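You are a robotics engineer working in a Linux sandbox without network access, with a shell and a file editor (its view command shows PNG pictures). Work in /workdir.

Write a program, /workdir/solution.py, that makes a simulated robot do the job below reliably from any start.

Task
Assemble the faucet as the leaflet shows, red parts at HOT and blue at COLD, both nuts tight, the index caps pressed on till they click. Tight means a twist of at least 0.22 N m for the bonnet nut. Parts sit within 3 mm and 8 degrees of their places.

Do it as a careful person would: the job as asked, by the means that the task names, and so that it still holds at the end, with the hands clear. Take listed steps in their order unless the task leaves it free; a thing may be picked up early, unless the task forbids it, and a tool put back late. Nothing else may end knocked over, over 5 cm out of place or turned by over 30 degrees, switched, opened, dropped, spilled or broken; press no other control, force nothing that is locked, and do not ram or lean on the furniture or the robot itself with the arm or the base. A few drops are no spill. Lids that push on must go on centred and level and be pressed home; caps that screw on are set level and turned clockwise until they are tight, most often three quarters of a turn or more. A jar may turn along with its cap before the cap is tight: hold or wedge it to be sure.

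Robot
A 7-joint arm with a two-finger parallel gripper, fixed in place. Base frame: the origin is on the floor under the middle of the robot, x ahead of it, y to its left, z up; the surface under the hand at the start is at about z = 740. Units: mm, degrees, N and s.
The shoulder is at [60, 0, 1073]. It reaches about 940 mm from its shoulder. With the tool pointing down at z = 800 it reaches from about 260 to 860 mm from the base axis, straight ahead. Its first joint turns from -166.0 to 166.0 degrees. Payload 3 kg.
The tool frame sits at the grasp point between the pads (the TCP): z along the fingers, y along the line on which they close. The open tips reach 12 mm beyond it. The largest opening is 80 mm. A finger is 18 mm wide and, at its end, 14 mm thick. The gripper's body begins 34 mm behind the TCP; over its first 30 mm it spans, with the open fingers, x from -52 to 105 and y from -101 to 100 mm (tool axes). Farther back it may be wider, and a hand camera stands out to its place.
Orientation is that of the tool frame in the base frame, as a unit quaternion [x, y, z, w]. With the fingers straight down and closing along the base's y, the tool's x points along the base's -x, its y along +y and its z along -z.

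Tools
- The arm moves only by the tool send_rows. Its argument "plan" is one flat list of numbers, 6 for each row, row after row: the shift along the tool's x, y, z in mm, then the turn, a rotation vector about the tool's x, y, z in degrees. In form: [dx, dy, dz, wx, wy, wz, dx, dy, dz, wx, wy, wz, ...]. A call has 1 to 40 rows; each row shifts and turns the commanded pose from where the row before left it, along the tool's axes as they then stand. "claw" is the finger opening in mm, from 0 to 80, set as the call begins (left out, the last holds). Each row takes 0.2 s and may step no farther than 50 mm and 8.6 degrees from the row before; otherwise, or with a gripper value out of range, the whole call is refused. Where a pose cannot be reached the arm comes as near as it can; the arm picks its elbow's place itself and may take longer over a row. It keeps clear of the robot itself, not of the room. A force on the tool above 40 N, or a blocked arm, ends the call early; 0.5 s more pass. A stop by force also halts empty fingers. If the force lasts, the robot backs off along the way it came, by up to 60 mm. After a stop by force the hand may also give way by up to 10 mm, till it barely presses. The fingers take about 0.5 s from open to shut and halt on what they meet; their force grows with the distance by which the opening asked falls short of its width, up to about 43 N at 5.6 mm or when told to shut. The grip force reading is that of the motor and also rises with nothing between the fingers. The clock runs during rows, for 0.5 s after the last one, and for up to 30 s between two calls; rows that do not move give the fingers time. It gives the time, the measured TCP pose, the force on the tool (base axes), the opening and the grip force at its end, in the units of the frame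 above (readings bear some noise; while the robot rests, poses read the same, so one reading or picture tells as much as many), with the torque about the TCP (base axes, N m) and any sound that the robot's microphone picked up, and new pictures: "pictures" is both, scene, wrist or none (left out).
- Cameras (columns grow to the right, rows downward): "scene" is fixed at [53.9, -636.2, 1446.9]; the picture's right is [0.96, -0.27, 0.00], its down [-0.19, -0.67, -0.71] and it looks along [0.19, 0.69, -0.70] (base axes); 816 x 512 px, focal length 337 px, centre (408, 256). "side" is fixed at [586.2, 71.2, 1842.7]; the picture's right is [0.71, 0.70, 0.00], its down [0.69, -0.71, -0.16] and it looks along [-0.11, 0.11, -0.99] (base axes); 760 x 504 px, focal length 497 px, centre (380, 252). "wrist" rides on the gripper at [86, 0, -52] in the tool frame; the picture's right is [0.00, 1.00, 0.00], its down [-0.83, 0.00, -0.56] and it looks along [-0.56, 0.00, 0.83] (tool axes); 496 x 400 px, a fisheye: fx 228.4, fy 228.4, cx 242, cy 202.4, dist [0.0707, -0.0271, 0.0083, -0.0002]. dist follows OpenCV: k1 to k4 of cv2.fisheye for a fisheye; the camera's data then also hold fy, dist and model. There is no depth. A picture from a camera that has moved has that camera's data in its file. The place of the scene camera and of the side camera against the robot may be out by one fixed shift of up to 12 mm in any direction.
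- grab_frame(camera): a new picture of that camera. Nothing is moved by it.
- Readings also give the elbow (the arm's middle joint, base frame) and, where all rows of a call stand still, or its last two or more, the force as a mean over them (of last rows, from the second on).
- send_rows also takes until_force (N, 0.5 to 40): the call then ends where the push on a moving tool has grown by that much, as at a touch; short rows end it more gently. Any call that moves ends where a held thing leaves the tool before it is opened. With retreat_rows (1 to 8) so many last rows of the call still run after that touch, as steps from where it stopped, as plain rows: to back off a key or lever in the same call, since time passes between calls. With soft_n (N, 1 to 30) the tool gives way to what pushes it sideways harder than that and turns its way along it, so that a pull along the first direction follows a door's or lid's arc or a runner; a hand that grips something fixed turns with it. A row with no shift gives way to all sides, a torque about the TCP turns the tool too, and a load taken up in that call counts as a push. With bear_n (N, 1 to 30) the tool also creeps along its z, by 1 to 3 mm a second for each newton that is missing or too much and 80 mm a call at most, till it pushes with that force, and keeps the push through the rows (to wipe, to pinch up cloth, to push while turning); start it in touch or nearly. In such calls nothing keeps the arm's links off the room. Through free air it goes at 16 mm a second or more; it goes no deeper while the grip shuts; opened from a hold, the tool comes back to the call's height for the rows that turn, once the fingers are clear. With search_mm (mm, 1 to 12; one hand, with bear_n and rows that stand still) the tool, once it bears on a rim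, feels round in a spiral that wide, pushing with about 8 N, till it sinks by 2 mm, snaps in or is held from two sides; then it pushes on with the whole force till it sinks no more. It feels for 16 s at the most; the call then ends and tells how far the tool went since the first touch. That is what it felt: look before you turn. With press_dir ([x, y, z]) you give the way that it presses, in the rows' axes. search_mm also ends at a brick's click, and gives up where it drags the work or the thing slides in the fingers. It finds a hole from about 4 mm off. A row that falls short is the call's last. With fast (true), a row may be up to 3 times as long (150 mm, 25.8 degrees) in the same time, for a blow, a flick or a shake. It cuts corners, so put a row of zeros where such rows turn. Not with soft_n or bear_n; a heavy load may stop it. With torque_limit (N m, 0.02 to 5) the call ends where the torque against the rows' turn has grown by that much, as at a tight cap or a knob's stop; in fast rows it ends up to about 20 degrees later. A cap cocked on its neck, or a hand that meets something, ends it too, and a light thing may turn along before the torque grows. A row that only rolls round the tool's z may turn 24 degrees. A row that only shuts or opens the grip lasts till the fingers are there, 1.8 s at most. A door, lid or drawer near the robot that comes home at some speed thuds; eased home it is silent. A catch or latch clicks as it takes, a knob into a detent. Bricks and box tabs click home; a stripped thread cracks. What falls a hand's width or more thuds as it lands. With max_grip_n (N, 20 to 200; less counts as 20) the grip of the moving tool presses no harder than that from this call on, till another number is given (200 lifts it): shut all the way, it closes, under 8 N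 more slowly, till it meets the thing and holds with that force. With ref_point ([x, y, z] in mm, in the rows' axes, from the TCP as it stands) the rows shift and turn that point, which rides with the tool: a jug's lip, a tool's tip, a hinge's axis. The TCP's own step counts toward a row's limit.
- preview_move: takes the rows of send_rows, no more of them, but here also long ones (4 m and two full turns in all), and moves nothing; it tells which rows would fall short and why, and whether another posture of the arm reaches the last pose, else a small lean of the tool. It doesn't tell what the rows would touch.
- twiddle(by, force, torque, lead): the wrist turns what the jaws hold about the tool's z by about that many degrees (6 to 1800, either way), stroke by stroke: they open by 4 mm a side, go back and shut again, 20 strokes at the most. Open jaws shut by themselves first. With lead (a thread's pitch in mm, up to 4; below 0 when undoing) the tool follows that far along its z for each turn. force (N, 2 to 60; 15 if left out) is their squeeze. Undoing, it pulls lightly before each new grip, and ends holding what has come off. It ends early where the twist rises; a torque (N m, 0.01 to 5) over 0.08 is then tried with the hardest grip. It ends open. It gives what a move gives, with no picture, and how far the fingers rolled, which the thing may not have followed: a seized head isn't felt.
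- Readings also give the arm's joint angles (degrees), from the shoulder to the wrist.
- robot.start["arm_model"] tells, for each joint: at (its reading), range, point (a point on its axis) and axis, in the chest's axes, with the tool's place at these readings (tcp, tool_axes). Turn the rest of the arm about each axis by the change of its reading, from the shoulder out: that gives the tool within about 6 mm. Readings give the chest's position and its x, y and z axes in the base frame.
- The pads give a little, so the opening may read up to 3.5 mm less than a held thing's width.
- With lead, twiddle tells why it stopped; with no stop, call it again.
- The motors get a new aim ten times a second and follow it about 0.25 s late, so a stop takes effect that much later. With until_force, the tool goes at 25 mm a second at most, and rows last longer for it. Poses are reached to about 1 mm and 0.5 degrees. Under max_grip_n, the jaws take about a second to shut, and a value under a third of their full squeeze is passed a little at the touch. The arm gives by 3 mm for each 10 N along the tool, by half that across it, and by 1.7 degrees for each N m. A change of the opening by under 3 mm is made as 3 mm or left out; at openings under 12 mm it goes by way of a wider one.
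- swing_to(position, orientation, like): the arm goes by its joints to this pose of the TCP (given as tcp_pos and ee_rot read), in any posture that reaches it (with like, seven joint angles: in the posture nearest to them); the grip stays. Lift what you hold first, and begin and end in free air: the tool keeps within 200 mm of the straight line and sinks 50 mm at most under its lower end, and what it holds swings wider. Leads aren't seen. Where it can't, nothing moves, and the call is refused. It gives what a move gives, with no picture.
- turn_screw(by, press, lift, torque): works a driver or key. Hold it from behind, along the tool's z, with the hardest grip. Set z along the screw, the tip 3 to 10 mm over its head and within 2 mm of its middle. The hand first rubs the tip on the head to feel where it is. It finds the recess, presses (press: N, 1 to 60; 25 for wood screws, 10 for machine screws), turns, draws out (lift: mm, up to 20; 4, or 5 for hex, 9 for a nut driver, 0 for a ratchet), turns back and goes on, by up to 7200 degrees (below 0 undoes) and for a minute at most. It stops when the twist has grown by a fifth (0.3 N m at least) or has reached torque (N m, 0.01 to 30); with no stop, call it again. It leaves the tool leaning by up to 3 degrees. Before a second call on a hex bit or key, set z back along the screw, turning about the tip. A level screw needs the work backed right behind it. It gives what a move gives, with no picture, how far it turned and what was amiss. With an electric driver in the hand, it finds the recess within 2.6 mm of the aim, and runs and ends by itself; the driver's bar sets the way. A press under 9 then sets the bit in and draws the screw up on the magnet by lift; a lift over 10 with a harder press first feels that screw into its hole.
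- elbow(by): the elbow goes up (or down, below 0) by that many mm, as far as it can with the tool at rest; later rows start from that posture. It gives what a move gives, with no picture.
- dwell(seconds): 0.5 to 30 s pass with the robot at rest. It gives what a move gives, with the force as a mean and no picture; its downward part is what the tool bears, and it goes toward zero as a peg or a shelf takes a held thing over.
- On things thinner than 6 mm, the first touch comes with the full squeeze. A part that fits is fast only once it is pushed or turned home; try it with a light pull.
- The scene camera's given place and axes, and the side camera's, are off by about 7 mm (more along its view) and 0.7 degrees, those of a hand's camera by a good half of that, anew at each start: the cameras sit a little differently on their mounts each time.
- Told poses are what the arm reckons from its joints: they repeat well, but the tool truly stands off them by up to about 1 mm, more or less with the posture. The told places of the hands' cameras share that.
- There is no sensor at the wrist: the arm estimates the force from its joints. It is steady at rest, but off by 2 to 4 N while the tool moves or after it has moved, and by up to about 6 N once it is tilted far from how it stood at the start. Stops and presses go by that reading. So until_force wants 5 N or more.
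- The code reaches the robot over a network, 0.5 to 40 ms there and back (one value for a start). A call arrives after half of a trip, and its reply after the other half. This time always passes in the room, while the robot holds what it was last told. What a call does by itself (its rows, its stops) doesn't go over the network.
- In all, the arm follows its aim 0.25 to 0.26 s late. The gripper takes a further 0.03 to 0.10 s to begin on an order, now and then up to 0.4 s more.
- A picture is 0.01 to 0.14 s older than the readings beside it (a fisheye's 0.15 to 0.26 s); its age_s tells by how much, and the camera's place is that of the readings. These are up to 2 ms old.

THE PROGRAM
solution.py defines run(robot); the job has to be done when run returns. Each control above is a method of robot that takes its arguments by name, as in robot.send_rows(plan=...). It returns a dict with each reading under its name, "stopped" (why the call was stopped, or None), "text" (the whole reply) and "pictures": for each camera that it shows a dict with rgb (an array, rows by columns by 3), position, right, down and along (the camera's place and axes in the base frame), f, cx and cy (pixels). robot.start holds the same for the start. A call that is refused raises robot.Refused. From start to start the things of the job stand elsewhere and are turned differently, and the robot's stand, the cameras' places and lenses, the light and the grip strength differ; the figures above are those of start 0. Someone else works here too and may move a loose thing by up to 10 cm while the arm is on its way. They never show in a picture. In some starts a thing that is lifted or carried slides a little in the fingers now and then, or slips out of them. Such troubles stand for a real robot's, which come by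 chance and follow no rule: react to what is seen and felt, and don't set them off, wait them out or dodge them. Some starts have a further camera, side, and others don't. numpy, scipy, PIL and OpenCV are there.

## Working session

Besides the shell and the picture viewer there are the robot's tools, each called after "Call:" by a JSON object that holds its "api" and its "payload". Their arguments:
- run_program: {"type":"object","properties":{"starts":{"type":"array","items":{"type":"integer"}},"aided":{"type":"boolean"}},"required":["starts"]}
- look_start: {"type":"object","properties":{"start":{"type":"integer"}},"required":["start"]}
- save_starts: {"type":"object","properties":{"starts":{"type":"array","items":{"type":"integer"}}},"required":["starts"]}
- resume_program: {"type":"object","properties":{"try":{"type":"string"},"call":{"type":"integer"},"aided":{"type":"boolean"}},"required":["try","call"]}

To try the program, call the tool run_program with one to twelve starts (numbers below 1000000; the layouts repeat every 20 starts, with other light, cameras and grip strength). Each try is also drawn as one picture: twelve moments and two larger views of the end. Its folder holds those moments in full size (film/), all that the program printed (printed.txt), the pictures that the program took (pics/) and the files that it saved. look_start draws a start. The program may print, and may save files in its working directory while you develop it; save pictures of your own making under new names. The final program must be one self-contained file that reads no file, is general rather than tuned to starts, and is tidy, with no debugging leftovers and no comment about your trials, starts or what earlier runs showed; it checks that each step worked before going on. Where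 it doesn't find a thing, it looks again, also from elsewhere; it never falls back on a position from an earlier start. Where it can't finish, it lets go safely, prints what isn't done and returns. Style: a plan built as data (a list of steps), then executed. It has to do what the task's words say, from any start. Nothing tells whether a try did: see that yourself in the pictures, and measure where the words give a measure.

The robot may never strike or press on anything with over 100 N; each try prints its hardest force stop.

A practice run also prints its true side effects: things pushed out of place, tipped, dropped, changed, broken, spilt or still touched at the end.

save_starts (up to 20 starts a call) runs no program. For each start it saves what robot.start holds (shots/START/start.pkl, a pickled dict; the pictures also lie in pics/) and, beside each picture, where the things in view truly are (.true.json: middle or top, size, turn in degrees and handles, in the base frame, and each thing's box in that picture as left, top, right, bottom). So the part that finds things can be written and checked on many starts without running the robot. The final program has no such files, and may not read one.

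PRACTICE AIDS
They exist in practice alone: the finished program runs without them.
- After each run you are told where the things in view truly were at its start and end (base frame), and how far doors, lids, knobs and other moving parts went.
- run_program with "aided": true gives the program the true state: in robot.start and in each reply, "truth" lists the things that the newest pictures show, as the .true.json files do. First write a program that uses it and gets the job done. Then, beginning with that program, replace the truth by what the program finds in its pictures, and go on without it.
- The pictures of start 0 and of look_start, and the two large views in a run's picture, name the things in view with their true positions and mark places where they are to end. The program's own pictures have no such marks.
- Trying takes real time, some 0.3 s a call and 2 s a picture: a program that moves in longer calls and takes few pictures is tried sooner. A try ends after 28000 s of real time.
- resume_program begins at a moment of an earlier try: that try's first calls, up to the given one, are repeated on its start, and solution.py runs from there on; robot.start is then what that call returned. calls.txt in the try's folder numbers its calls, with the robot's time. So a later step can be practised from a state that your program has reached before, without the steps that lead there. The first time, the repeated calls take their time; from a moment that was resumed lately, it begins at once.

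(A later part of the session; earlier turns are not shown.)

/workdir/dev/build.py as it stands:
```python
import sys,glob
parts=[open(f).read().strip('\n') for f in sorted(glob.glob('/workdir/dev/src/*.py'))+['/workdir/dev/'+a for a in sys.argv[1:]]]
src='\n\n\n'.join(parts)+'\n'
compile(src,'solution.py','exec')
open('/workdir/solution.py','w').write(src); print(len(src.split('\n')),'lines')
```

```bash
cd /workdir; cat dev/src/i_job.py
```

```text
# ---------------------------------------------------------------- the job

ATTEMPTS = 12
NUT_TWIST = 0.26  # the 0.22 N m asked, and a margin for the noise in the reading
NUT_SQUEEZE = 32  # the pads then slip at about twice that twist, which spares the thread
FREE_STROKES = 5  # of the wrist, that a nut takes before it seats
PALM_LIMIT = TABLE + 79.5  # the lowest TCP height at which the palm clears a seated cartridge's stem
CLEAR_HEIGHT = TABLE + 145  # of the TCP, over the finished faucet


class Worker(Handler):
    """Does the steps of the plan."""

    def place_of(self, step):
        hot = self.hot_side * NECK_Y
        x, y = {"HOT": (0, hot), "COLD": (0, -hot), "centre": (ROD_HOLE_X, 0)}[step.place]
        return at_height(self.faucet.out([x, y, 0]), step.foot)

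    def insert(self, step):
        """Carry the held part over its place and lower it home; where it catches, feel for the way in."""
        arm, kind, place = self.arm, step.kind, self.place_of(step)
        seats = [Pose(place, turn("z", yaw)) @ arm.hold.inverse() for yaw in YAWS]
        way = self.roomiest(([seat.at_z(max(seat.p[2], PALM_LIMIT))] for seat in seats), kind.width + PLAY, least=1)
        if way is None:
            raise Failed(f"there is no room for the hand at {step.place}")
        seat, home = way[0], seats[0].p[2]
        if self.has_slid(self.look_from(seat.at_z(home + step.mouth - step.foot + 16))):
            raise Failed(f"the {kind.name} slid in the fingers")
        arm.clicks = 0
        bottom = max(home - 2, PALM_LIMIT)
        arm.move(seat.at_z(arm.aim.p[2] - 6))
        for coax in (lambda: arm.lower(bottom), lambda: arm.lower(bottom, step=1, force=10),
                     lambda: arm.feel_down(8, 4), lambda: arm.lower(bottom)):
            coax()
            if arm.pose.p[2] < seat.p[2] + step.slack:
                break
        if not -5 < arm.pose.p[2] - seat.p[2] < step.slack:
            raise Failed(f"the {kind.name} does not go into its place")

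    def sits(self, thing):
        """Whether the thing shows in its place: from where the hand is, from straight above or from a slant."""
        above = at_height(thing.pose.p, LOOK_HEIGHT)
        poses = (self.camera_at(above - offset * heading(azimuth(above) + yaw), azimuth(above) + yaw)
                 for offset, yaw in ((0, 80), (86, 0), (86, 170)))
        views = chain([self.look()], map(self.look_from, poses))
        return any(shows_at(view, thing.kind, thing.pose) for view in views)

    def fit(self, step):
        """Fetch the part, put it in its place, and see that it sits there."""
        seated = Thing(step.kind, Pose(self.place_of(step)))

        def left_there():
            return [thing for thing in self.loose if distance(thing.hub, seated.hub) < 20]

        if not (left_there() and self.sits(seated)):
            self.fetch(step.kind)
            self.insert(step)
            self.let_go(CLEAR_HEIGHT)
            if not self.sits(seated):
                raise Failed(f"the {step.kind.name} does not show in its place")
        self.loose = [thing for thing in self.loose if thing not in left_there()]
        self.wanted.remove(step.kind)
        self.fitted.append(seated)

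    def grip_nut(self):
        if not self.arm.shut(NUT.width, NUT_SQUEEZE):
            raise Failed("the fingers did not close on the nut")

    def snug(self):
        """One slow stroke that never turns back. True once the nut has stood the twist repeatedly over 60 degrees."""
        idle = np.mean([self.arm.roll(5) for _ in range(6)])
        self.grip_nut()
        resisted = []
        for index in range(36):
            if self.arm.roll(5) - idle > NUT_TWIST:
                resisted.append(index)
            if len(resisted) > 2 and index >= resisted[0] + 12:
                return True
        return False

    def tighten(self, step):
        """Run the nut down its thread in quick strokes, then turn it on till the pads slip round it."""
        arm, place, opening = self.arm, at_height(self.place_of(step), PALM_LIMIT), NUT.width + PLAY
        start, end = (Pose(place, hand_axes(azimuth(place) + yaw)) for yaw in (TWISTS[1] - 20, TWISTS[0] + 20))
        self.travel(start.shifted(40 * UP), claw=opening)
        try:
            if arm.lower(place[2], step=4) and arm.pose.p[2] > place[2] + 2:
                raise Failed("the hand met something on its way down to the nut")
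            for _ in range(FREE_STROKES):
                self.grip_nut()
                arm.move(end, swing=10)
                arm.open(opening)
                arm.move(start, swing=20)
            for _ in range(FREE_STROKES + 2):
                if self.snug():
                    return
                arm.open(opening)
                arm.move(start, swing=20)
            raise Failed("the nut does not get tight")
        finally:
            arm.open(opening)
            arm.move(arm.aim.at_z(CLEAR_HEIGHT))

    def press(self, step):
        """Press the cap with the closed fingertips till it has clicked and is right down."""
        arm, home = self.arm, self.place_of(step) + (step.kind.height + 12) * UP
        way = self.roomiest(([Pose(home + 12 * UP, hand_axes(yaw))] for yaw in YAWS), 0)
        if way is None:
            raise Failed(f"there is no room for the hand at {step.place}")
        self.travel(way[0], claw=0)
        idle = arm.force[2]
        arm.lower(home[2] - 4, step=1, force=5)
        for _ in range(12):
            if arm.force[2] - idle > (18 if arm.clicks else 32):
                break
            arm.move(arm.aim.shifted(-2 * UP), step=1)
        down = -3 < arm.pose.p[2] - home[2] < 4.5
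        arm.move(arm.aim.at_z(CLEAR_HEIGHT))
        if not (arm.clicks and down):
            raise Failed(f"the {step.kind.name} did not click home")
        arm.clicks = 0

    def map(self, step):
        self.map_table()

    def withdraw(self, step):
        self.travel(drawn_in(self.arm.aim.at_z(SURVEY_HEIGHT - 60), 520))

    def carry_out(self, step):
        """Try the step till it has worked; each try begins with an empty hand."""
        for _ in range(ATTEMPTS):
            try:
                if self.arm.held:
                    self.arm.lift(70)
                    self.set_down()
                getattr(self, step.action)(step)
                return True
            except (Failed, self.arm.robot.Refused) as trouble:
                print(f"{step}: {trouble}")
                if isinstance(trouble, Missing):
                    break
        return False


@dataclass(frozen=True)
class Step:
    action: str
    kind: Kind = None
    place: str = ""
    foot: float = 0.0  # the height of the part's foot once the step is done
    mouth: float = STEM_TOP  # the height at which its foot first meets what takes it
    slack: float = 4.0  # by how much it may feel higher than that and still be home

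    def __str__(self):
        return f"{self.action} the {self.kind.name} at {self.place}" if self.kind else self.action


PLAN = [
    Step("map"),
    Step("fit", RED_CARTRIDGE, "HOT", DECK_TOP, mouth=NECK_TOP),
    Step("fit", BLUE_CARTRIDGE, "COLD", DECK_TOP, mouth=NECK_TOP),
    Step("fit", NUT, "HOT", DECK_TOP + 12),
    Step("tighten", NUT, "HOT", DECK_TOP + 8),
    Step("fit", NUT, "COLD", DECK_TOP + 12),
    Step("tighten", NUT, "COLD", DECK_TOP + 8),
    Step("fit", COLLAR, "HOT", DECK_TOP),
    Step("fit", COLLAR, "COLD", DECK_TOP),
    Step("fit", KNOB, "HOT", DECK_TOP + 28),
    Step("fit", KNOB, "COLD", DECK_TOP + 28),
    Step("fit", RED_CAP, "HOT", DECK_TOP + 59, slack=2),
    Step("press", RED_CAP, "HOT", DECK_TOP + 57),
    Step("fit", BLUE_CAP, "COLD", DECK_TOP + 59, slack=2),
    Step("press", BLUE_CAP, "COLD", DECK_TOP + 57),
    Step("fit", ROD, "centre", SLAB_TOP, mouth=DECK_TOP + 3),
]


def run(robot):
    worker = Worker(robot, [step.kind for step in PLAN if step.action == "fit"])
    for index, step in enumerate(PLAN):
        if not worker.carry_out(step):
            print("Not done:", "; ".join(map(str, PLAN[index:])))
            break
    worker.carry_out(Step("withdraw"))
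```

```bash
cd /workdir; cat dev/src/g_bench.py; cat dev/t65.py; cat runs/053_start323/printed.txt
```

```text
# ---------------------------------------------------------------- looking and moving at the bench

YAWS = range(0, 360, 10)
LOOK_HEIGHT = TABLE + 192  # of the camera, for a close look; the fingertips then clear the finished faucet
SURVEY_HEIGHT = TABLE + 340
CROSSING_HEIGHT = TABLE + 115  # of the TCP, at the least; the fingertips then clear any loose part


class Bench:
    """What is known of the table, and the arm's safe ways over it."""

    def __init__(self, robot, parts):
        self.arm = Arm(robot)
        self.mount, self.wood = np.zeros(6), None
        self.faucet = self.leaflet = self.hot_side = self.block = None
        self.fixtures = np.zeros((0, 3))
        self.wanted = list(parts)  # the kinds that are not fitted yet
        self.loose, self.fitted = [], []
        self.barred = []  # poses that the arm failed to get to
        self.first_views = []  # of the bare faucet

    def obstacles(self, without=None):
        things, spared = self.loose + self.fitted + [self.block], (None, without, self.arm.held)
        return np.vstack([self.fixtures] + [thing.points() for thing in things if thing not in spared])

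    def may_reach(self, pose):
        return within_reach(pose) and TWISTS[0] <= twist(pose) <= TWISTS[1] and not any(
            np.linalg.norm(pose.motion_to(other)) < 25 for other in self.barred)

    def roomiest(self, ways, opening, thing=None, least=4.0):
        """Of the ways (lists of poses), the one with ample room that needs the least turning; or None.

        `thing` is gripped at a way's first pose and taken along.
        """
        points, now, rated = self.obstacles(thing), twist(self.arm.aim), []
        for way in ways:
            if not all(map(self.may_reach, way)) or clearance(points, way[0], opening) < least:
                continue
            gap = min(clearance(points, pose, opening) for pose in way)
            loads = [Thing(thing.kind, pose @ way[0].inverse() @ thing.pose) for pose in way[1:] if thing]
            if gap >= least and all(load.gap(points) > min(thing.gap(points), 0) - 2 for load in loads):
                rated.append((min(gap, 16) - 0.005 * abs(twist(way[0]) - now) - awkwardness(way[0]), way))
        return best_of(rated)

    def way_to(self, goal):
        """Poses to pass on the way: up, across by the lowest and shortest clear route, and down."""
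        arm, points = self.arm, self.obstacles()

        def clear(pose):
            return within_reach(pose) and clearance(points, pose, arm.opening) > 10 and not (
                arm.held and Thing(arm.held.kind, pose @ arm.hold).gap(points) < 10)

        if not len(points):
            return [goal]
        routes = product(range(0, 330, 30), (900, 740, 640, 540))
        for rise, radius in sorted(routes, key=lambda route: route[0] - route[1] / 4):
            up, over = (pose.at_z(max(pose.p[2], CROSSING_HEIGHT + rise)) for pose in (arm.aim, goal))
            way = [up, drawn_in(up, radius), drawn_in(over, radius), over]
            if all(clear(pose) for a, b in zip(way, way[1:]) for pose in between(a, b, 20, 10)):
                return way + [goal]
        return None

    def right_posture(self):
        """Go high over the table and bring back the elbow, which drifts aside as the arm moves about."""
        arm, side = self.arm, azimuth(self.arm.aim.p)
        high = Pose(at_height(SHOULDER + 480 * heading(side), SURVEY_HEIGHT), hand_axes(side + np.mean(TWISTS)))
        way = self.way_to(high)
        if not (way and arm.move(*way)):
            arm.move(arm.aim.at_z(SURVEY_HEIGHT - 80))
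        arm.swing_to(high)

    def travel(self, goal, **options):
        if abs(self.arm.upper_arm_roll) > 50 and not self.arm.held:
            self.right_posture()
        way = self.way_to(goal)
        if not (way and self.arm.move(*way, **options)):
            self.barred.append(goal)
            raise Failed("the arm was stopped on its way" if way else "there is no clear way for the hand")

    def look(self):
        return View(self.arm.picture(), self.arm.opening, self.mount, self.wood)

    def look_from(self, pose, **options):
        self.travel(pose, **options)
        view = self.look()
        self.arm.settle()
        return view

    def camera_at(self, point, yaw):
        axes = hand_axes(yaw)
        return Pose(point - axes @ (CAMERA_AT + CAMERA_AXES @ self.mount[:3]), axes)

    def over_table(self, x, y, z, yaw=0.0):
        """The pose that puts the camera over a place given in the faucet's frame."""
        point = at_height(self.faucet.out([x, y, 0]), z)
        return drawn_in(self.camera_at(point, bearing(self.faucet.R[:, 0]) + yaw), 770)

    def in_sight(self, eye, thing):
        """Whether nothing else stands between the eye and the thing."""
        line = np.linspace(thing.hub, eye, 40)[4:]
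        return cKDTree(line).query(self.obstacles(thing))[0].min() > thing.kind.radius / 2 + 4

    def look_at(self, thing, offsets=(0, 86, 150), yaws=YAWS):
        """A close view of the thing, with the camera set back by the first offset that will do; or None."""
        for offset, radius, rise in product(offsets, (900, 780), (0, 60)):
            above = at_height(thing.hub, LOOK_HEIGHT + rise)
            poses = (drawn_in(self.camera_at(above - offset * heading(yaw), yaw), radius) for yaw in yaws)
            way = self.roomiest(([pose] for pose in poses if self.in_sight(pose.out(CAMERA_AT), thing)), 80, least=12)
            if way:
                return self.look_from(way[0])
        return None

    def look_round(self, thing):
        """Slanting views of the thing from two sides, as far as there is room for them."""
        views = [self.look_at(thing, (130, 86))]
        across = [yaw for yaw in YAWS if 60 < abs(wrap(yaw - hand_yaw(self.arm.aim.R))) < 120]
        return list(filter(None, views + [self.look_at(thing, (130, 86), across)]))

    def find_faucet(self):
        """Spot the faucet, from the start pose or on a sweep round the robot, and confirm it from above."""
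        arm = self.arm
        found = spot_faucet(View(arm.robot.start["pictures"]["wrist"], arm.robot.start["opening"], self.mount))
        arm.move(arm.aim.at_z(max(arm.aim.p[2], SURVEY_HEIGHT - 20)), claw=80)
        for sweep in (None, 20, 60, -25, 100, -65, 0, 40, 80):
            if sweep is not None:
                place = at_height(SHOULDER + 450 * heading(sweep), SURVEY_HEIGHT + 20)
                found = spot_faucet(self.look_from(Pose(place, hand_axes(sweep))))
            if found:
                self.faucet = found
                view = self.look_from(self.over_table(-110, 0, SURVEY_HEIGHT))
                found = spot_faucet(view)
            if found:
                self.faucet, self.wood = found, view.wood
                return view
        raise Failed("the faucet is nowhere to be seen")

    def map_table(self):
        """Find the faucet, calibrate the camera on it, and find the leaflet and the loose parts."""
        wide = [self.find_faucet()]
        wide += [self.look_from(self.over_table(-170, y, z)) for y, z in
                 ((300, SURVEY_HEIGHT), (-300, SURVEY_HEIGHT), (0, SURVEY_HEIGHT - 80))]
        self.note_fixtures(wide)
        close = {1: [], -1: []}
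        for side, yaw in ((1, -45), (-1, 5), (1, 135), (-1, 185)):
            neck = at_height(self.faucet.out([0, side * NECK_Y, 0]), LOOK_HEIGHT)
            close[side].append(self.look_from(self.camera_at(neck, azimuth(neck) + yaw)))
        self.first_views = wide + close[1] + close[-1]
        for _ in range(2):
            self.mount = calibrate(self.first_views, self.faucet)
            self.faucet = measure_necks(self.faucet, close)
        self.hot_side = read_labels(self.first_views, self.faucet)
        self.note_fixtures(wide)
        self.note_parts(wide)
        for round_ in (1, 2):
            if len(self.loose) < len(self.wanted):
                self.survey(round_)

    def note_fixtures(self, views):
        self.leaflet = spot_leaflet(views, self.faucet)
        self.fixtures = faucet_points(self.faucet)
        if self.leaflet:
            self.fixtures = np.vstack([self.fixtures, leaflet_points(self.leaflet)])

    def table_grid(self):
        """Points over the whole table, and which of them lie clear of the slab and the leaflet."""
        grid = plane_grid(Pose(at_height(self.faucet.out([30, 0, 0]), TABLE), self.faucet.R), (300, 570), 3)
        free = off_slab(self.faucet, grid) > 0
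        if self.leaflet:
            free &= (np.abs(self.leaflet.into(grid)[..., :2] - [96, 0]) > (104, 218)).any(-1)
        return grid, free

    def note_parts(self, views):
        """Note the parts that the views show; those that they miss stay noted where they were."""
        found = find_standing(views, *self.table_grid(), self.wanted)
        self.loose = sorted(sift(found + self.loose, self.wanted), key=lambda thing: distance(thing.hub, self.faucet.p))
        for thing in self.loose:
            if thing.kind is ROD:
                self.block = Thing(ROD_BLOCK, thing.pose.at_z(TABLE))

    def survey(self, round_):
        """Look the table over again, from other places in each round."""
        x, shift, yaw = ((-170, 0, 0), (-40, 60, 60), (-200, -60, 0))[round_ % 3]
        views = [self.look_from(self.over_table(x, y + shift, SURVEY_HEIGHT, yaw)) for y in (300, 0, -300)]
        self.note_parts(views)
        return views

    def suspects(self, views, kind):
        """Guesses at a fallen part: where its material shows on the table and no known part explains that."""
        grid, free = self.table_grid()
        likely = cv2.GaussianBlur(blend(views, grid + kind.radius * UP, kind.shade), (0, 0), kind.radius / 6)
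        if kind.shade == "grey":
            likely *= on_wood(views, grid, kind)
        guesses = [Thing(kind, Pose(grid[cell]), fallen=True) for cell in peaks(likely, 15, 0.15) if free[cell]]
        return [guess for guess in guesses if all(thing.gap([guess.hub]) > 10 for thing in self.loose)][:4]

    def measure(self, thing):
        """Look at the thing on the table from close by, and note where and how it rests. False if it isn't there."""
        kind = thing.kind
        for _ in range(3):
            view = off_slab(self.faucet, thing.hub) > 0 and self.look_at(thing)
            seen = view and identify([view], kind, at_height(thing.hub, TABLE))
            if not seen:
                return False
            moved, thing.pose = distance(seen.hub, thing.hub), seen.pose
            if moved < 7:
                break
        if thing.fallen or not thing.upright:
            seen = identify([view] + self.look_round(thing), kind, at_height(thing.hub, TABLE))
            thing.pose = (seen or thing).pose
        if seen and kind is ROD and thing.upright:
            self.block = Thing(ROD_BLOCK, thing.pose.at_z(TABLE))
            thing.pose = align([view] + self.look_round(thing), ROD, thing.pose, ROD.tipping(8))[0]
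        return bool(seen)

    def search_faucet(self, kind):
        """A part that fell on the faucet or near it, found by what is new since the first views; or None."""
        views = [self.look_from(before.tool) for before in self.first_views]
        for view, before in zip(views, self.first_views):
            view.keep_new(before, self.loose + self.fitted)
        cells = plane_grid(self.faucet, (220, 240), 4)[:, :, None] + np.arange(-24, 105, 4)[:, None] * UP
        likely = gaussian_filter(blend(views, cells, kind.shade), kind.radius / 8)
        for column in peaks(likely.max(2), 15, 0.25)[:3]:
            hub = cells[column][likely[column].argmax()]
            lodged = off_slab(self.faucet, hub) < kind.extent + 15 and identify_askew(views, kind, hub)
            beside = Thing(kind, Pose(at_height(hub, TABLE)), fallen=True)
            if lodged or self.measure(beside):
                return lodged or beside
        return None

    def guesses(self, kind):
        """Where a part may be: where it was noted, and then wherever survey after survey points to."""
        yield from [thing for thing in self.loose if thing.kind is kind][:1]
        for round_ in range(4):
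            views = self.survey(round_)
            yield from [thing for thing in self.loose if thing.kind is kind] + self.suspects(views, kind)
            yield Thing(kind, self.faucet)

    def find(self, kind):
        """A loose thing of this kind, measured from close by."""
        for guess in self.guesses(kind):
            thing = guess if self.measure(guess) else None
            self.loose = [other for other in self.loose if other is not guess]
            if off_slab(self.faucet, guess.hub) < kind.extent and not (thing and thing.upright):
                thing = self.search_faucet(kind) or thing
            if thing:
                self.loose.insert(0, thing)
                return thing
        raise Missing(f"no {kind.name} is to be seen")
from fake import *
w=layout(3)
th=[t for t in w.loose if t.kind is NUT and t.pose.p[0]>850][0]
grip,_=next(standing_grips(th)); span=grip.span; pts=w.obstacles(th)
print('azimuth',azimuth(th.hub), 'nut in leaflet frame', w.leaflet.into(th.hub))
for short in (span/7,span/3.6):
  for lean in (42,48,52,56):
    row=[]
    for yaw in range(120,200,3):
        inner=grip.pose(th,yaw,lean).shifted(short*heading(yaw))
        d=np.linalg.norm(wrist_centre(inner)-SHOULDER)
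        if d<716: row.append('%d:%.0f/%.0f'%(yaw,d,clearance(pts,inner,span+PLAY)))
    print('%.0f'%short,lean,'head %.0f'%headroom(inner,47),*row)
inner=grip.pose(th,156,48).shifted(span/3.6*heading(156))
c,h=hand_boxes(47); loc=inner.into(pts); b=np.abs(loc[:,None]-c)-h; g=np.linalg.norm(np.maximum(b,0),axis=2)+np.minimum(b.max(2),0); i,j=np.unravel_index(g.argmin(),g.shape); print(g.min(),j,loc[i],w.leaflet.into(pts[i]))
fit the bonnet nut at HOT: the bonnet nut is no longer where it was
fit the bonnet nut at HOT: there is no room to grip the bonnet nut
fit the bonnet nut at HOT: there is no room to grip the bonnet nut
fit the bonnet nut at HOT: there is no room to grip the bonnet nut
fit the bonnet nut at HOT: there is no room to grip the bonnet nut
fit the bonnet nut at HOT: there is no room to grip the bonnet nut
fit the bonnet nut at HOT: there is no room to grip the bonnet nut
fit the bonnet nut at HOT: there is no room to grip the bonnet nut
fit the bonnet nut at HOT: there is no room to grip the bonnet nut
fit the bonnet nut at HOT: there is no room to grip the bonnet nut
fit the bonnet nut at HOT: there is no room to grip the bonnet nut
fit the bonnet nut at HOT: there is no room to grip the bonnet nut
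Not done: fit the bonnet nut at HOT; tighten the bonnet nut at HOT; fit the bonnet nut at COLD; tighten the bonnet nut at COLD; fit the collar at HOT; fit the collar at COLD; fit the knob at HOT; fit the knob at COLD; fit the red cap at HOT; press the red cap at HOT; fit the blue cap at COLD; press the blue cap at COLD; fit the lift rod at centre
```

```bash
cd /workdir; ls runs/053_start323 runs/053_start323/film | head -50; cat runs/053_start323/calls.txt | head -80; cat dev/fake.py; cat dev/mk.py
```

```text
runs/053_start323:
calls.txt
film
film.png
pics
printed.txt
solution.py

runs/053_start323/film:
00_0s.png
01_13s.png
02_25s.png
03_42s.png
04_54s.png
05_67s.png
06_86s.png
07_100s.png
08_112s.png
09_130s.png
10_146s.png
11_161s.png
1 0.8 s send_rows
2 3.0 s send_rows
3 4.5 s send_rows
4 6.1 s send_rows
5 6.8 s send_rows
6 8.8 s send_rows
7 9.5 s send_rows
8 12.8 s send_rows
9 13.5 s send_rows
10 15.6 s send_rows
11 16.3 s send_rows
12 18.0 s send_rows
13 18.7 s send_rows
14 20.5 s send_rows
15 21.2 s send_rows
16 25.4 s send_rows
17 26.1 s send_rows
18 27.9 s send_rows
19 28.6 s send_rows
20 35.7 s send_rows
21 36.4 s send_rows
22 38.8 s send_rows
23 39.5 s send_rows
24 42.4 s send_rows
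25 43.7 s send_rows
26 44.8 s send_rows
27 45.5 s send_rows
28 47.6 s send_rows
29 48.3 s send_rows
30 49.0 s send_rows
31 52.5 s send_rows
32 53.8 s send_rows
33 54.9 s send_rows
34 55.6 s send_rows
35 57.6 s send_rows
36 58.4 s send_rows
37 60.7 s send_rows
38 61.4 s send_rows
39 64.4 s send_rows
40 65.7 s send_rows
41 66.8 s send_rows
42 67.5 s send_rows
43 70.5 s send_rows
44 71.2 s send_rows
45 72.0 s send_rows
46 75.5 s send_rows
47 76.8 s send_rows
48 77.9 s send_rows
49 78.6 s send_rows
50 82.0 s send_rows
51 82.7 s send_rows
52 86.3 s send_rows
53 87.0 s send_rows
54 89.8 s send_rows
55 94.5 s send_rows
56 95.8 s send_rows
57 99.5 s send_rows
58 100.4 s send_rows
59 101.7 s send_rows
60 103.2 s send_rows
61 105.9 s send_rows
62 106.6 s send_rows
63 109.2 s send_rows
64 109.9 s send_rows
65 112.1 s send_rows
66 112.8 s send_rows
67 117.1 s send_rows
68 117.8 s send_rows
69 119.7 s send_rows
70 120.5 s send_rows
71 122.4 s send_rows
72 123.1 s send_rows
73 130.5 s send_rows
74 131.2 s send_rows
75 133.1 s send_rows
76 133.8 s send_rows
77 135.8 s send_rows
78 136.5 s send_rows
79 138.4 s send_rows
80 139.1 s send_rows
from off import *
import re
LEAF={}
for f in glob.glob('/workdir/runs/*/log.pkl'):
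    pass
FR={4:(740,40,0),3:(690,90,0),6:(353.5,622.3,45),8:(353.5,480.8,45),14:(353.5,551.5,45),18:(740,90,0)}
class FakeArm:
    opening=80; held=None; hold=None
def layout(s):
    if s in FR: x,y,yaw=FR[s]; f=Pose(np.array([x,y,765.]),turn('z',yaw))
    else:
        d=pickle.load(open(f'/workdir/shots/{s}/start.pkl','rb')); f=spot_faucet(View(d['pictures']['wrist'],80,np.zeros(6)))
        R=turn('z',round(bearing(f.R[:,0])/45)*45); q=f.p@R; q[:2]=np.round((q[:2]-40)/50)*50+40; f=Pose(R@q,R)
    w=Worker.__new__(Worker); w.arm=FakeArm(); w.arm.aim=Pose(at_height(f.p,900),hand_axes(60+azimuth(f.p))); w.arm.pose=w.arm.aim
    w.faucet=f; w.fitted=[]; w.barred=[]; w.mount=np.zeros(6); w.hot_side=1
    L=[t for g in glob.glob(f'/workdir/shots/{s}/pics/*.true.json') for t in json.load(open(g))['things'] if t['name']=='leaflet']
    L=LEAVES.get(s) or (L and (*L[0]['centre'][:2],L[0]['yaw']))
    w.leaflet=Pose(np.array([L[0],L[1],740.]),turn('z',L[2]+90)).moved(np.array([-96.5,0,0,0,0,0])) if L else None
    w.fixtures=np.vstack([faucet_points(w.faucet)] + ([leaflet_points(w.leaflet)] if w.leaflet else []))
    w.loose=[Thing(NAMES[t['name']],Pose(at_height(t['centre'],740+NAMES[t['name']].rest))) for t in truth(s) if t['name'] in NAMES]
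    w.block=[Thing(ROD_BLOCK,t.pose.at_z(740)) for t in w.loose if t.kind is ROD][0]
    return w
LEAVES={11:(920,75,-81),15:(900,114,-81),16:(849,205,-87),19:(537,767,-51),7:(775,411,-39),9:(530,682,-39),12:(760,-532,-127),13:(724,640,-50),0:(857,108,-86),3:(902,-8,-93),6:(493,766,-47),14:(583,728,-47),18:(960,-21,-89),5:(467,698,-47),2:(617,661,-41),4:(969,-49,-90),10:(852,86,-81)}
"python mk.py RUN first_step [last_step]: build that resumes the plan"
from off import *
r=Run(sys.argv[1]); a=int(sys.argv[2]); b=int(sys.argv[3]) if sys.argv[3:] else 99
L=lambda x:np.asarray(x).tolist()
open('y3.py','w').write(f'''
def run(robot):
    w=Worker(robot,[s.kind for s in PLAN[{a}:] if s.action=="fit"])
    w.faucet=Pose(np.array({L(r.frame.p)}),np.array({L(r.frame.R)})); w.leaflet=Pose(np.array({L(r.leaflet.p)}),np.array({L(r.leaflet.R)}))
    w.mount=np.array({L(r.mount)}); w.wood=np.array({L(r.wood)}); w.hot_side=1
    w.fixtures=np.vstack([faucet_points(w.faucet),leaflet_points(w.leaflet)])
    w.fitted=[Thing(s.kind,Pose(w.place_of(s))) for s in PLAN[:{a}] if s.action=="fit"]
    w.arm.open(w.arm.opening+10); w.survey(0)
    for s in PLAN[{a}:{b}]:
        if not w.carry_out(s): break
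''')
os.system('python build.py y3.py log.py')
```

```bash
cd /workdir; cat dev/src/f_arm.py
```

```text
# ---------------------------------------------------------------- the arm

TWISTS = (-60.0, 190.0)  # the hand's yaw against the arm's bearing, as far as the wrist turns freely
REST = [0.0] * 6
PLAY = 11.0  # by which the open fingers are wider than what they are to grip


def azimuth(point):
    return bearing(point - SHOULDER)


def twist(pose):
    middle = np.mean(TWISTS)
    return wrap(hand_yaw(pose.R) - azimuth(pose.p) - middle) + middle


def within_reach(pose):
    return 215 < np.linalg.norm(wrist_centre(pose) - SHOULDER) < 712


def awkwardness(pose):
    """Grows as the wrist turns from the middle of its range, and as the hand comes close to the robot's body."""
    return (twist(pose) / 70 - 1) ** 2 + max(380 - distance(pose.p, SHOULDER), 0) / 15


def drawn_in(pose, radius):
    """The pose, brought no farther than `radius` from the arm's first axis."""
    outward = at_height(pose.p - SHOULDER, 0)
    return pose.shifted(-unit(outward) * max(np.linalg.norm(outward) - radius, 0))


def between(start, goal, step, swing):
    """Poses along the straight way to `goal`, turning the way round that the wrist allows."""
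    roll = twist(goal) - twist(start) + wrap(azimuth(goal.p) - azimuth(start.p))
    rest = Rotation.from_matrix((turn("z", roll) @ start.R).T @ goal.R).as_rotvec()
    angle = np.hypot(roll, np.degrees(np.linalg.norm(rest)))
    count = int(np.ceil(max(np.linalg.norm(goal.p - start.p) / step, angle / swing, 1)))
    return [Pose(start.p + t * (goal.p - start.p),
                 turn("z", t * roll) @ start.R @ Rotation.from_rotvec(t * rest).as_matrix())
            for t in np.arange(1, count + 1) / count]


class Arm:
    """Moves to poses in the base frame, keeps the newest readings, and keeps track of what it holds."""

    def __init__(self, robot):
        self.robot, self.clicks = robot, 0
        self.held = None
        self.hold, self.span = None, 0.0  # the held thing's pose in the tool frame, and its width between the pads
        self.read(robot.start)
        self.aim = self.pose

    def read(self, reply):
        self.pose = Pose(np.array(reply["tcp_pos"], float), Rotation.from_quat(reply["ee_rot"]).as_matrix())
        self.opening = reply["opening"]
        self.force = np.array(reply["ft_force"], float)
        self.torque = reply["wrist_torque"][2]
        self.upper_arm_roll = reply["joint angles"][2]
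        self.text = reply["text"]
        self.clicks += "snap" in self.text
        self.stopped = bool(reply["stopped"]) or "out of reach" in self.text
        if self.stopped:
            self.aim = self.pose
        if self.held:
            self.held.pose = self.pose @ self.hold
            if self.opening < self.span / 2 or "left the tool" in self.text:
                thing, self.aim = self.held, self.pose
                thing.pose, thing.fallen = Pose(at_height(thing.hub, TABLE)), True
                self.open(self.span + PLAY)
                raise Failed(f"the {thing.kind.name} slipped out of the fingers")
        return reply

    def send(self, rows, **options):
        return self.read(self.robot.send_rows(plan=[float(value) for row in rows for value in row], **options))

    def move(self, *goals, step=45.0, swing=8.0, **options):
        """Go to the goals in turn. False where the arm was stopped on the way."""
        poses = [self.aim]
        for goal in goals:
            if np.abs(poses[-1].motion_to(goal)).max() > 0.01:
                poses += poses[1:][-1:] + between(poses[-1], goal, step, swing)
        rows = [a.motion_to(b) for a, b in zip(poses, poses[1:])] or [REST]
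        for done in range(0, len(rows), 40):
            self.send(rows[done:done + 40], **options)
            if self.stopped:
                return False
        self.aim = poses[-1]
        return True

    def lift(self, rise, **options):
        return self.move(self.aim.shifted(rise * UP), step=15, **options)

    def roll(self, degrees):
        """Turn the hand clockwise; the torque against that, as it then reads."""
        self.move(self.aim.moved(np.array([0, 0, 0, 0, 0, degrees])))
        return self.torque

    def lower(self, z, step=2.0, force=6.0):
        """Go straight down to z, or till something is touched. True at a touch."""
        above = self.aim
        if self.move(above.at_z(z), step=step, until_force=force):
            return False
        if "row's line" in self.text:
            self.aim = above.at_z(self.pose.p[2])
        return True

    def feel_down(self, force, reach):
        """Bear straight down, and feel round for an opening."""
        self.send([REST] * 2, bear_n=force, search_mm=reach, press_dir=[float(value) for value in -self.aim.R[2]])
        self.aim = self.pose

    def shut(self, width, force=200):
        """Shut the fingers. True where they halt on something of this width."""
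        self.send([REST] * 3, claw=0, max_grip_n=force)
        return abs(self.opening - width + 1) < 4

    def open(self, opening):
        """Let go. A jolt may halt the fingers, so they are asked again till they are open."""
        self.held = None
        for _ in range(4):
            self.send([REST] * 3, claw=float(opening))
            if self.opening > opening - 3.5 and not self.stopped:
                return
        raise Failed("the fingers do not open")

    def take(self, thing, level, span):
        """Grip the thing at this level of its axis. Pads that meet its mantle bring the axis into their plane."""
        if not self.shut(span):
            self.open(span + PLAY)
            raise Failed(f"the fingers did not close on the {thing.kind.name}")
        self.held, self.span, self.hold = thing, span, self.pose.inverse() @ thing.pose
        if abs(self.hold.R[1, 2]) < 0.7:
            axes = turn("y", np.degrees(np.arctan2(self.hold.R[0, 2], self.hold.R[2, 2])))
            x, y, z = self.hold.out([0, 0, level])
            self.hold = Pose([x, np.sign(y) * (thing.kind.radius_at(level) - span / 2), z] - level * axes[:, 2], axes)

    def picture(self):
        """A wrist picture, taken once the hand has come to rest."""
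        return self.send([REST], pictures="wrist")["pictures"]["wrist"]

    def settle(self):
        """In free air, bring the reckoned aim halfway to the measured pose."""
        self.aim = self.aim.moved(self.aim.motion_to(self.pose) / 2)

    def swing_to(self, pose):
        """Go to the pose by the joints, with the elbow straight over the line from shoulder to wrist."""
        orientation = Rotation.from_matrix(pose.R).as_quat().tolist()
        posture = [azimuth(pose.p), 0, 0, 130, 0, 60, -twist(pose)]
        self.read(self.robot.swing_to(position=pose.p.tolist(), orientation=orientation, like=posture))
        self.aim = self.pose if self.stopped else pose
```

View /workdir/runs/053_start323/film.png

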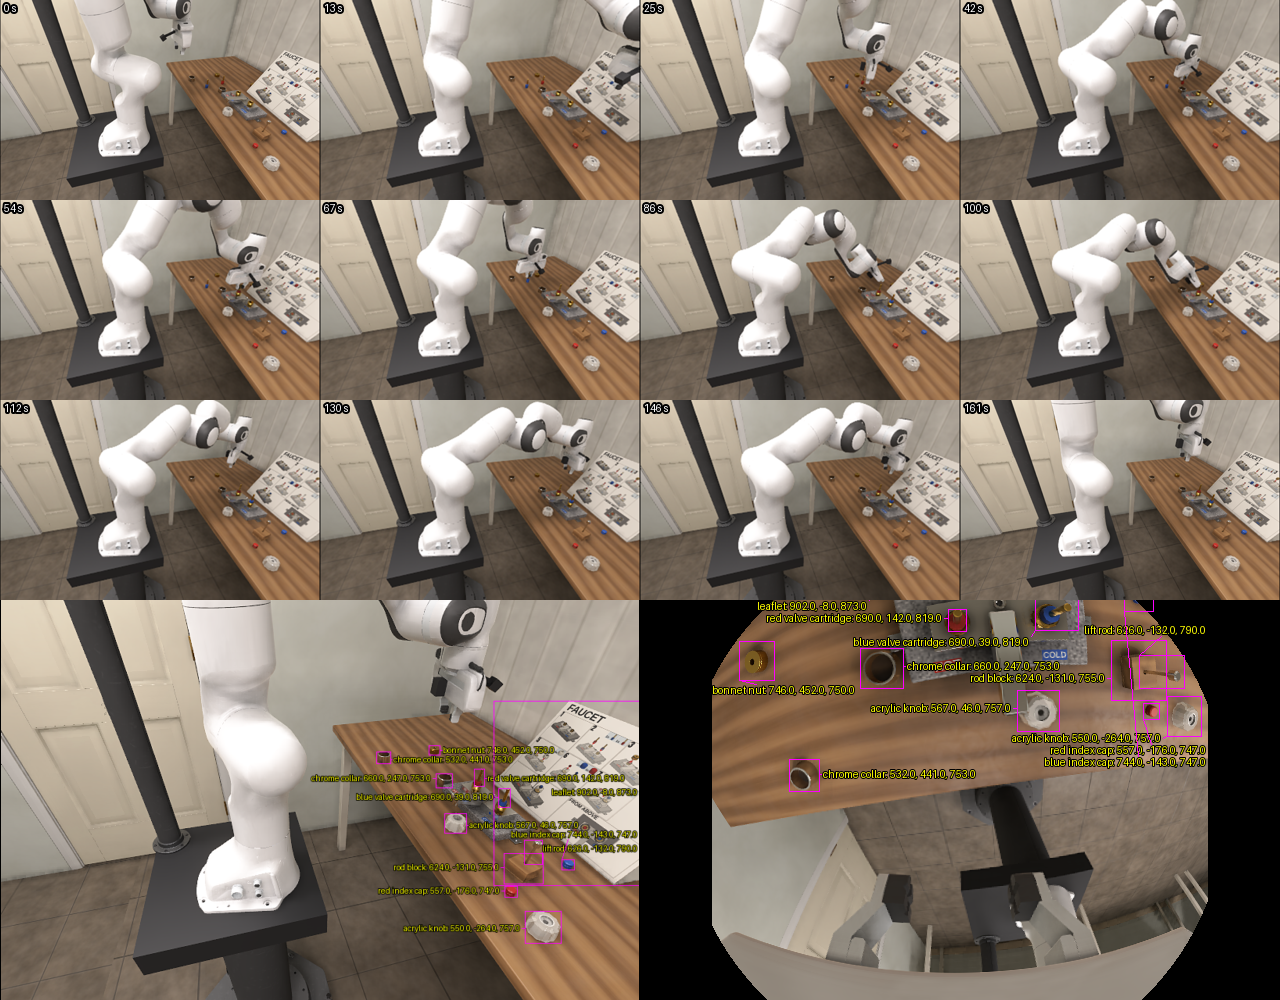

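```bash
cd /workdir; sed -n 1,400p dev/src/c_shapes.py
```

```text
# ---------------------------------------------------------------- round things and their outlines

@dataclass(frozen=True)
class Kind:
    """A round thing, with its origin at the middle of its foot and z along its axis."""
    name: str
    profile: tuple  # (radius, height), from the foot up
    rims: tuple = ()  # further circles that may show, as (radius, height)
    shade: str = ""  # the material that shows however it rests
    marks: tuple = ()  # (material, radius, height) of circles that show that material while it stands
    hub: float = 0.0  # the height of the middle of its bulk
    grip: float = 0.0  # the TCP's height over the foot when it is held upright
    bore: float = 0.0  # the radius of the hollow that goes right through it
    wall: float = 0.0  # the opening at which the fingers hold it by its wall, if they can
    contrast: float = 0.1  # the least score of its outline where it shows well
    flipped: float = 0.87  # the weight that its upside-down outline gets against those of its other poses
    rest: float = 0.0  # the height of its foot over the table while it waits
    slope: float = 0.0  # of its axis when it lies on its side

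    @property
    def height(self):
        return self.profile[-1][1]

    @property
    def radius(self):
        return max(radius for radius, _ in self.profile)

    @property
    def extent(self):
        """How far it reaches from its hub."""
        return max(np.hypot(radius, z - self.hub) for radius, z in self.profile)

    @property
    def width(self):
        """Its width between the pads."""
        return 2 * float(self.radius_at(self.grip - np.arange(11)).max())

    def radius_at(self, heights):
        radii, levels = np.transpose(self.profile)
        return np.interp(heights, levels, radii, left=0, right=0)

    @lru_cache(maxsize=None)
    def surface(self):
        """Points on its mantle, no more than some 6 mm apart."""
        heights = np.r_[np.arange(0, self.height, 6), [z for _, z in self.profile]]
        return np.vstack([circle(r, z, int(r) + 4) for r, z in zip(self.radius_at(heights), heights)])

    def outline(self, eye):
        """Points on the edges that show from `eye`, and the edges' directions there."""
        points = [circle(radius, z, int(3 * radius) + 8) for radius, z in self.profile + self.rims]
        directions = [unit(np.cross(UP, ring)) for ring in points]
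        away = np.hypot(*eye[:2])
        for (low, high), side in product(zip(self.profile, self.profile[1:]), (-1, 1)):
            count = int((high[1] - low[1]) / 2 * away / np.linalg.norm(eye))
            if away > 2 * low[0] and count > 1:
                limb = turn("z", bearing(eye) + side * np.degrees(np.arccos(low[0] / away)))
                points.append(np.linspace(limb @ [low[0], 0, low[1]], limb @ [high[0], 0, high[1]], count + 2)[1:-1])
                directions.append(np.tile(unit(points[-1][1] - points[-1][0]), (count, 1)))
        points, directions = np.vstack(points), np.vstack(directions)
        sight = points[:, None] + unit(eye - points)[:, None] * np.arange(1, 90, 1.0)[:, None]
        radial = np.hypot(sight[..., 0], sight[..., 1])
        shown = ~((radial < self.radius_at(sight[..., 2]) - 0.2) & (radial > self.bore + 0.2)).any(1)
        return points[shown], directions[shown]

    def tipping(self, degrees):
        """The motions that tip it about its hub, round its x and its y."""
        shift = np.radians(degrees) * self.hub
        return np.array([[0, shift, 0, degrees, 0, 0], [-shift, 0, 0, 0, degrees, 0]])


def cartridge(colour):
    return Kind(f"{colour} cartridge", ((9.5, 0), (9.5, 22), (4, 22.1), (4, 64)), shade=colour,
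                marks=((colour, 7, 11), ("brass", 1.5, 56)), hub=11, grip=50)


def cap(colour):
    return Kind(f"{colour} cap", ((9.4, 0), (9.4, 13), (7.9, 15)), rims=((4.4, 0),), shade=colour,
                marks=((colour, 5, 9), (colour, 2, 14)), hub=7.5, grip=18.5, flipped=1.2)


RED_CARTRIDGE, BLUE_CARTRIDGE, RED_CAP, BLUE_CAP = cartridge("red"), cartridge("blue"), cap("red"), cap("blue")
NUT = Kind("bonnet nut", ((18.1, 0), (18.1, 20)), rims=((4.8, 20), (13.5, 0)), shade="brass",
           marks=(("brass", 13, 12),), hub=10, grip=23.5, flipped=1.2)
COLLAR = Kind("collar", ((24.5, 0), (22.5, 26)), rims=((20, 26), (19.5, 0)), shade="grey",
              marks=(("dark", 10, 22),), hub=13, grip=30, bore=20, wall=6)
KNOB = Kind("knob", ((22.5, 0), (25.2, 11), (25.2, 21), (21.3, 31), (17, 34)), rims=((10.2, 34), (3.5, 0)),
            shade="grey", marks=(("grey", 18, 20),), hub=17, grip=22, contrast=0.055, flipped=0.75)
ROD = Kind("lift rod", ((2, 0), (2, 76), (6.9, 76.1), (6.9, 89), (4.9, 91)), shade="grey",
           marks=(("grey", 3, 90), ("wood", 14, 90)), hub=84, grip=84, rest=5, slope=3.7)
ROD_BLOCK = Kind("rod block", ((36, 0), (36, 30), (18, 30.1)))
NECK = Kind("valve neck", ((13.6, 0), (13.6, NECK_TOP - DECK_TOP)), rims=((10.2, NECK_TOP - DECK_TOP),))
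SEARCH_ORDER = (RED_CARTRIDGE, BLUE_CARTRIDGE, NUT, KNOB, RED_CAP, BLUE_CAP, COLLAR, ROD)  # the most distinct first


@dataclass(eq=False)
class Thing:
    kind: Kind
    pose: Pose
    fallen: bool = False  # whether it may rest any way up

    @property
    def hub(self):
        return self.pose.out([0, 0, self.kind.hub])

    @property
    def upright(self):
        return self.pose.tilt < 20

    @property
    def lying(self):
        return 20 <= self.pose.tilt < 160

    def points(self):
        return self.pose.out(self.kind.surface())

    def gap(self, points):
        """How far the points stay from the cylinder round it; below 0 where one is inside."""
        x, y, z = self.pose.into(points).T
        return np.max([np.hypot(x, y) - self.kind.radius, z - self.kind.height, -z], 0).min()


def edge_strengths(view, kind, pose, motions):
    """For each motion of the pose and each point of the outline, how well an edge in the picture follows it."""
    points, directions = kind.outline(pose.into(view.camera.p))
    pixels = view.project(pose.out(points))
    shown = view.sample(view.clear, pixels) > 0.99
    if shown.sum() < 10:
        return np.zeros((len(motions), 1))
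    a, b = unit(view.project(pose.out(points + 0.1 * directions)) - pixels)[shown].T
    turns = Rotation.from_rotvec(motions[:, 3:], degrees=True).as_matrix()
    moved = points[shown] @ turns.transpose(0, 2, 1) + motions[:, None, :3]
    xx, xy, yy = np.moveaxis(view.sample(view.edges, view.project(pose.out(moved))), -1, 0)
    along = a * a * xx + 2 * a * b * xy + b * b * yy
    return np.abs(xx + yy - along) ** 0.25 - np.abs(along) ** 0.25


def best_fit(views, kind, pose, freedoms, count):
    """Of a lattice of poses round this one, that whose outline fits the views best, and its score.

    Each row of `freedoms` is a motion that the pose may make, at most, in either direction.
    """
    motions = np.array(list(product(np.linspace(-1, 1, count), repeat=len(freedoms)))) @ freedoms
    scores = np.mean([edge_strengths(view, kind, pose, motions).mean(1) for view in views], 0)
    return pose.moved(motions[np.argmax(scores)]), scores.max()


def align(views, kind, pose, freedoms):
    """The same on ever finer lattices."""
    for scale, count in ((1.0, 25 if len(freedoms) < 3 else 15), (0.15, 9), (0.04, 7)):
        pose, score = best_fit(views, kind, pose, scale * freedoms, count)
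    return pose, score


def sideways(reach):
    return np.eye(6)[:2] * reach


def slid(view, kind, hold):
    """The held thing's new pose in the tool frame, where it has clearly slid or swung between the pads; or None."""
    pivot = np.array([0, 0, kind.grip - 6])
    slides = np.array(list(product(np.arange(-2, 28.1, 1), np.arange(-32, 32.1, 2))))
    motions = np.array([[*(pivot - turn("y", swing) @ (pivot + drop * UP)), 0, swing, 0] for drop, swing in slides])
    scores = edge_strengths(view, kind, view.tool @ hold, motions).mean(1)
    if scores[(np.abs(slides) <= (2, 4)).all(1)].max() < 0.7 * scores.max():
        return hold.moved(motions[np.argmax(scores)])
    return None


def shows_at(view, kind, pose):
    """Whether both the outline and the material of such a thing show at this pose."""
    pose, outline = align([view], kind, pose, sideways(5))
    return outline > kind.contrast and blend([view], pose.out(kind.surface()), kind.shade).mean() > 0.2


def evidence(views, thing):
    """How much of the pictures' edges the thing explains; an edge that fails to show counts against it."""
    return sum((edge_strengths(view, thing.kind, thing.pose, np.zeros((1, 6))) - 0.05).sum() for view in views)


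def resting_poses(kind, spot):
    """The ways to rest with the hub over a spot, upright first: each a pose and the motions it is unsure by."""
    yield Pose(spot + kind.rest * UP), sideways(12)
    if kind.height < 2 * kind.radius:
        yield Pose(spot + kind.height * UP, turn("x", 180)), sideways(12)
    for yaw in range(0, 360, 30):
        axes = turn("z", yaw) @ turn("y", 90 - kind.slope)
        freedoms = np.vstack([np.eye(6)[1:3] * 12, kind.tipping(15)[0]])
        yield Pose(spot + kind.radius * UP - kind.hub * axes[:, 2], axes), freedoms


def identify(views, kind, spot):
    """The thing of this kind that rests near the spot, whichever way up, or None."""
    rated = []
    for pose, freedoms in resting_poses(kind, spot):
        pose, outline = align(views, kind, pose, freedoms)
        thing = Thing(kind, pose)
        if outline > 0.07 and blend(views, thing.points(), kind.shade).mean() > 0.08:
            rated.append((evidence(views, thing) * (1.0 if thing.upright or thing.lying else kind.flipped), thing))
    return best_of(rated)


def identify_askew(views, kind, hub):
    """The thing of this kind that has its hub near this point, at whatever slant, or None."""
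    views, shifts, rough, rated = [view for view in views if view.shows(hub)], np.eye(6)[:3], [], []
    for tilt in range(0, 181, 20) if len(views) > 2 else ():
        for yaw in np.arange(0, 350, 20 / max(np.sin(np.radians(tilt)), 0.01)):
            axes = turn("z", yaw) @ turn("y", tilt)
            rough.append(best_fit(views, kind, Pose(hub - kind.hub * axes[:, 2], axes), 14 * shifts, 9))
    for pose, outline in sorted(rough, key=lambda fit: -fit[1])[:10]:
        for freedoms in 3 * (kind.tipping(12), 3 * shifts):
            pose, outline = best_fit(views, kind, pose, freedoms, 9)
        if outline > 0.07:
            rated.append((outline, Thing(kind, pose, fallen=True)))
    return best_of(rated)


def ring_mean(views, grid, material, radius, z):
    """How much a ring round each cell of the grid, lifted by z, shows the material."""
    step = distance(grid[0, 1], grid[0, 0])
    size = int(radius / step) + 1
    x, y = np.mgrid[-size:size + 1, -size:size + 1] * step
    ring = ramp(np.abs(np.hypot(x, y) - radius), step, 0)
    return cv2.filter2D(blend(views, grid + z * UP, material), -1, ring / ring.sum())


def on_wood(views, grid, kind):
    """How much the table's wood surrounds a thing of this kind at each cell of the grid."""
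    return ramp(ring_mean(views, grid, "wood", kind.radius + 14, 0), 0.15, 0.5)


def find_standing(views, grid, free, wanted):
    """What looks like the wanted kinds, standing on the `free` cells of a table grid; the likeliest first."""
    found = []
    for kind in sorted(set(wanted), key=SEARCH_ORDER.index):
        likely = np.min([ring_mean(views, grid, shade, radius, kind.rest + z) for shade, radius, z in kind.marks], 0)
        likely = cv2.GaussianBlur(likely * on_wood(views, grid, kind), (0, 0), 1) * free
        candidates = []
        for cell in peaks(likely, 9, 0.2)[:45]:
            pose = Pose(grid[cell] + kind.rest * UP)
            near = [view for view in views if view.shows(pose.out([[0, 0, 0], [0, 0, kind.height]])).all()
                    and distance(view.camera.p, pose.p) < 430]
            if near:
                pose, outline = align(near, kind, pose, sideways(10))
                marks = min(blend(near, pose.out(circle(radius, z)), shade).mean() for shade, radius, z in kind.marks)
                if outline > 0.06 and marks > 0.3:
                    candidates.append((outline * marks, Thing(kind, pose)))
        found += [thing for _, thing in sorted(candidates, key=lambda candidate: -candidate[0])]
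    return found


def sift(things, wanted):
    """The first of the things that make up the wanted kinds without standing in each other's places."""
    kept = []
    for thing in things:
        apart = all(distance(thing.hub, other.hub) > thing.kind.radius + other.kind.radius - 5 for other in kept)
        if apart and sum(other.kind is thing.kind for other in kept) < wanted.count(thing.kind):
            kept.append(thing)
    return kept
```

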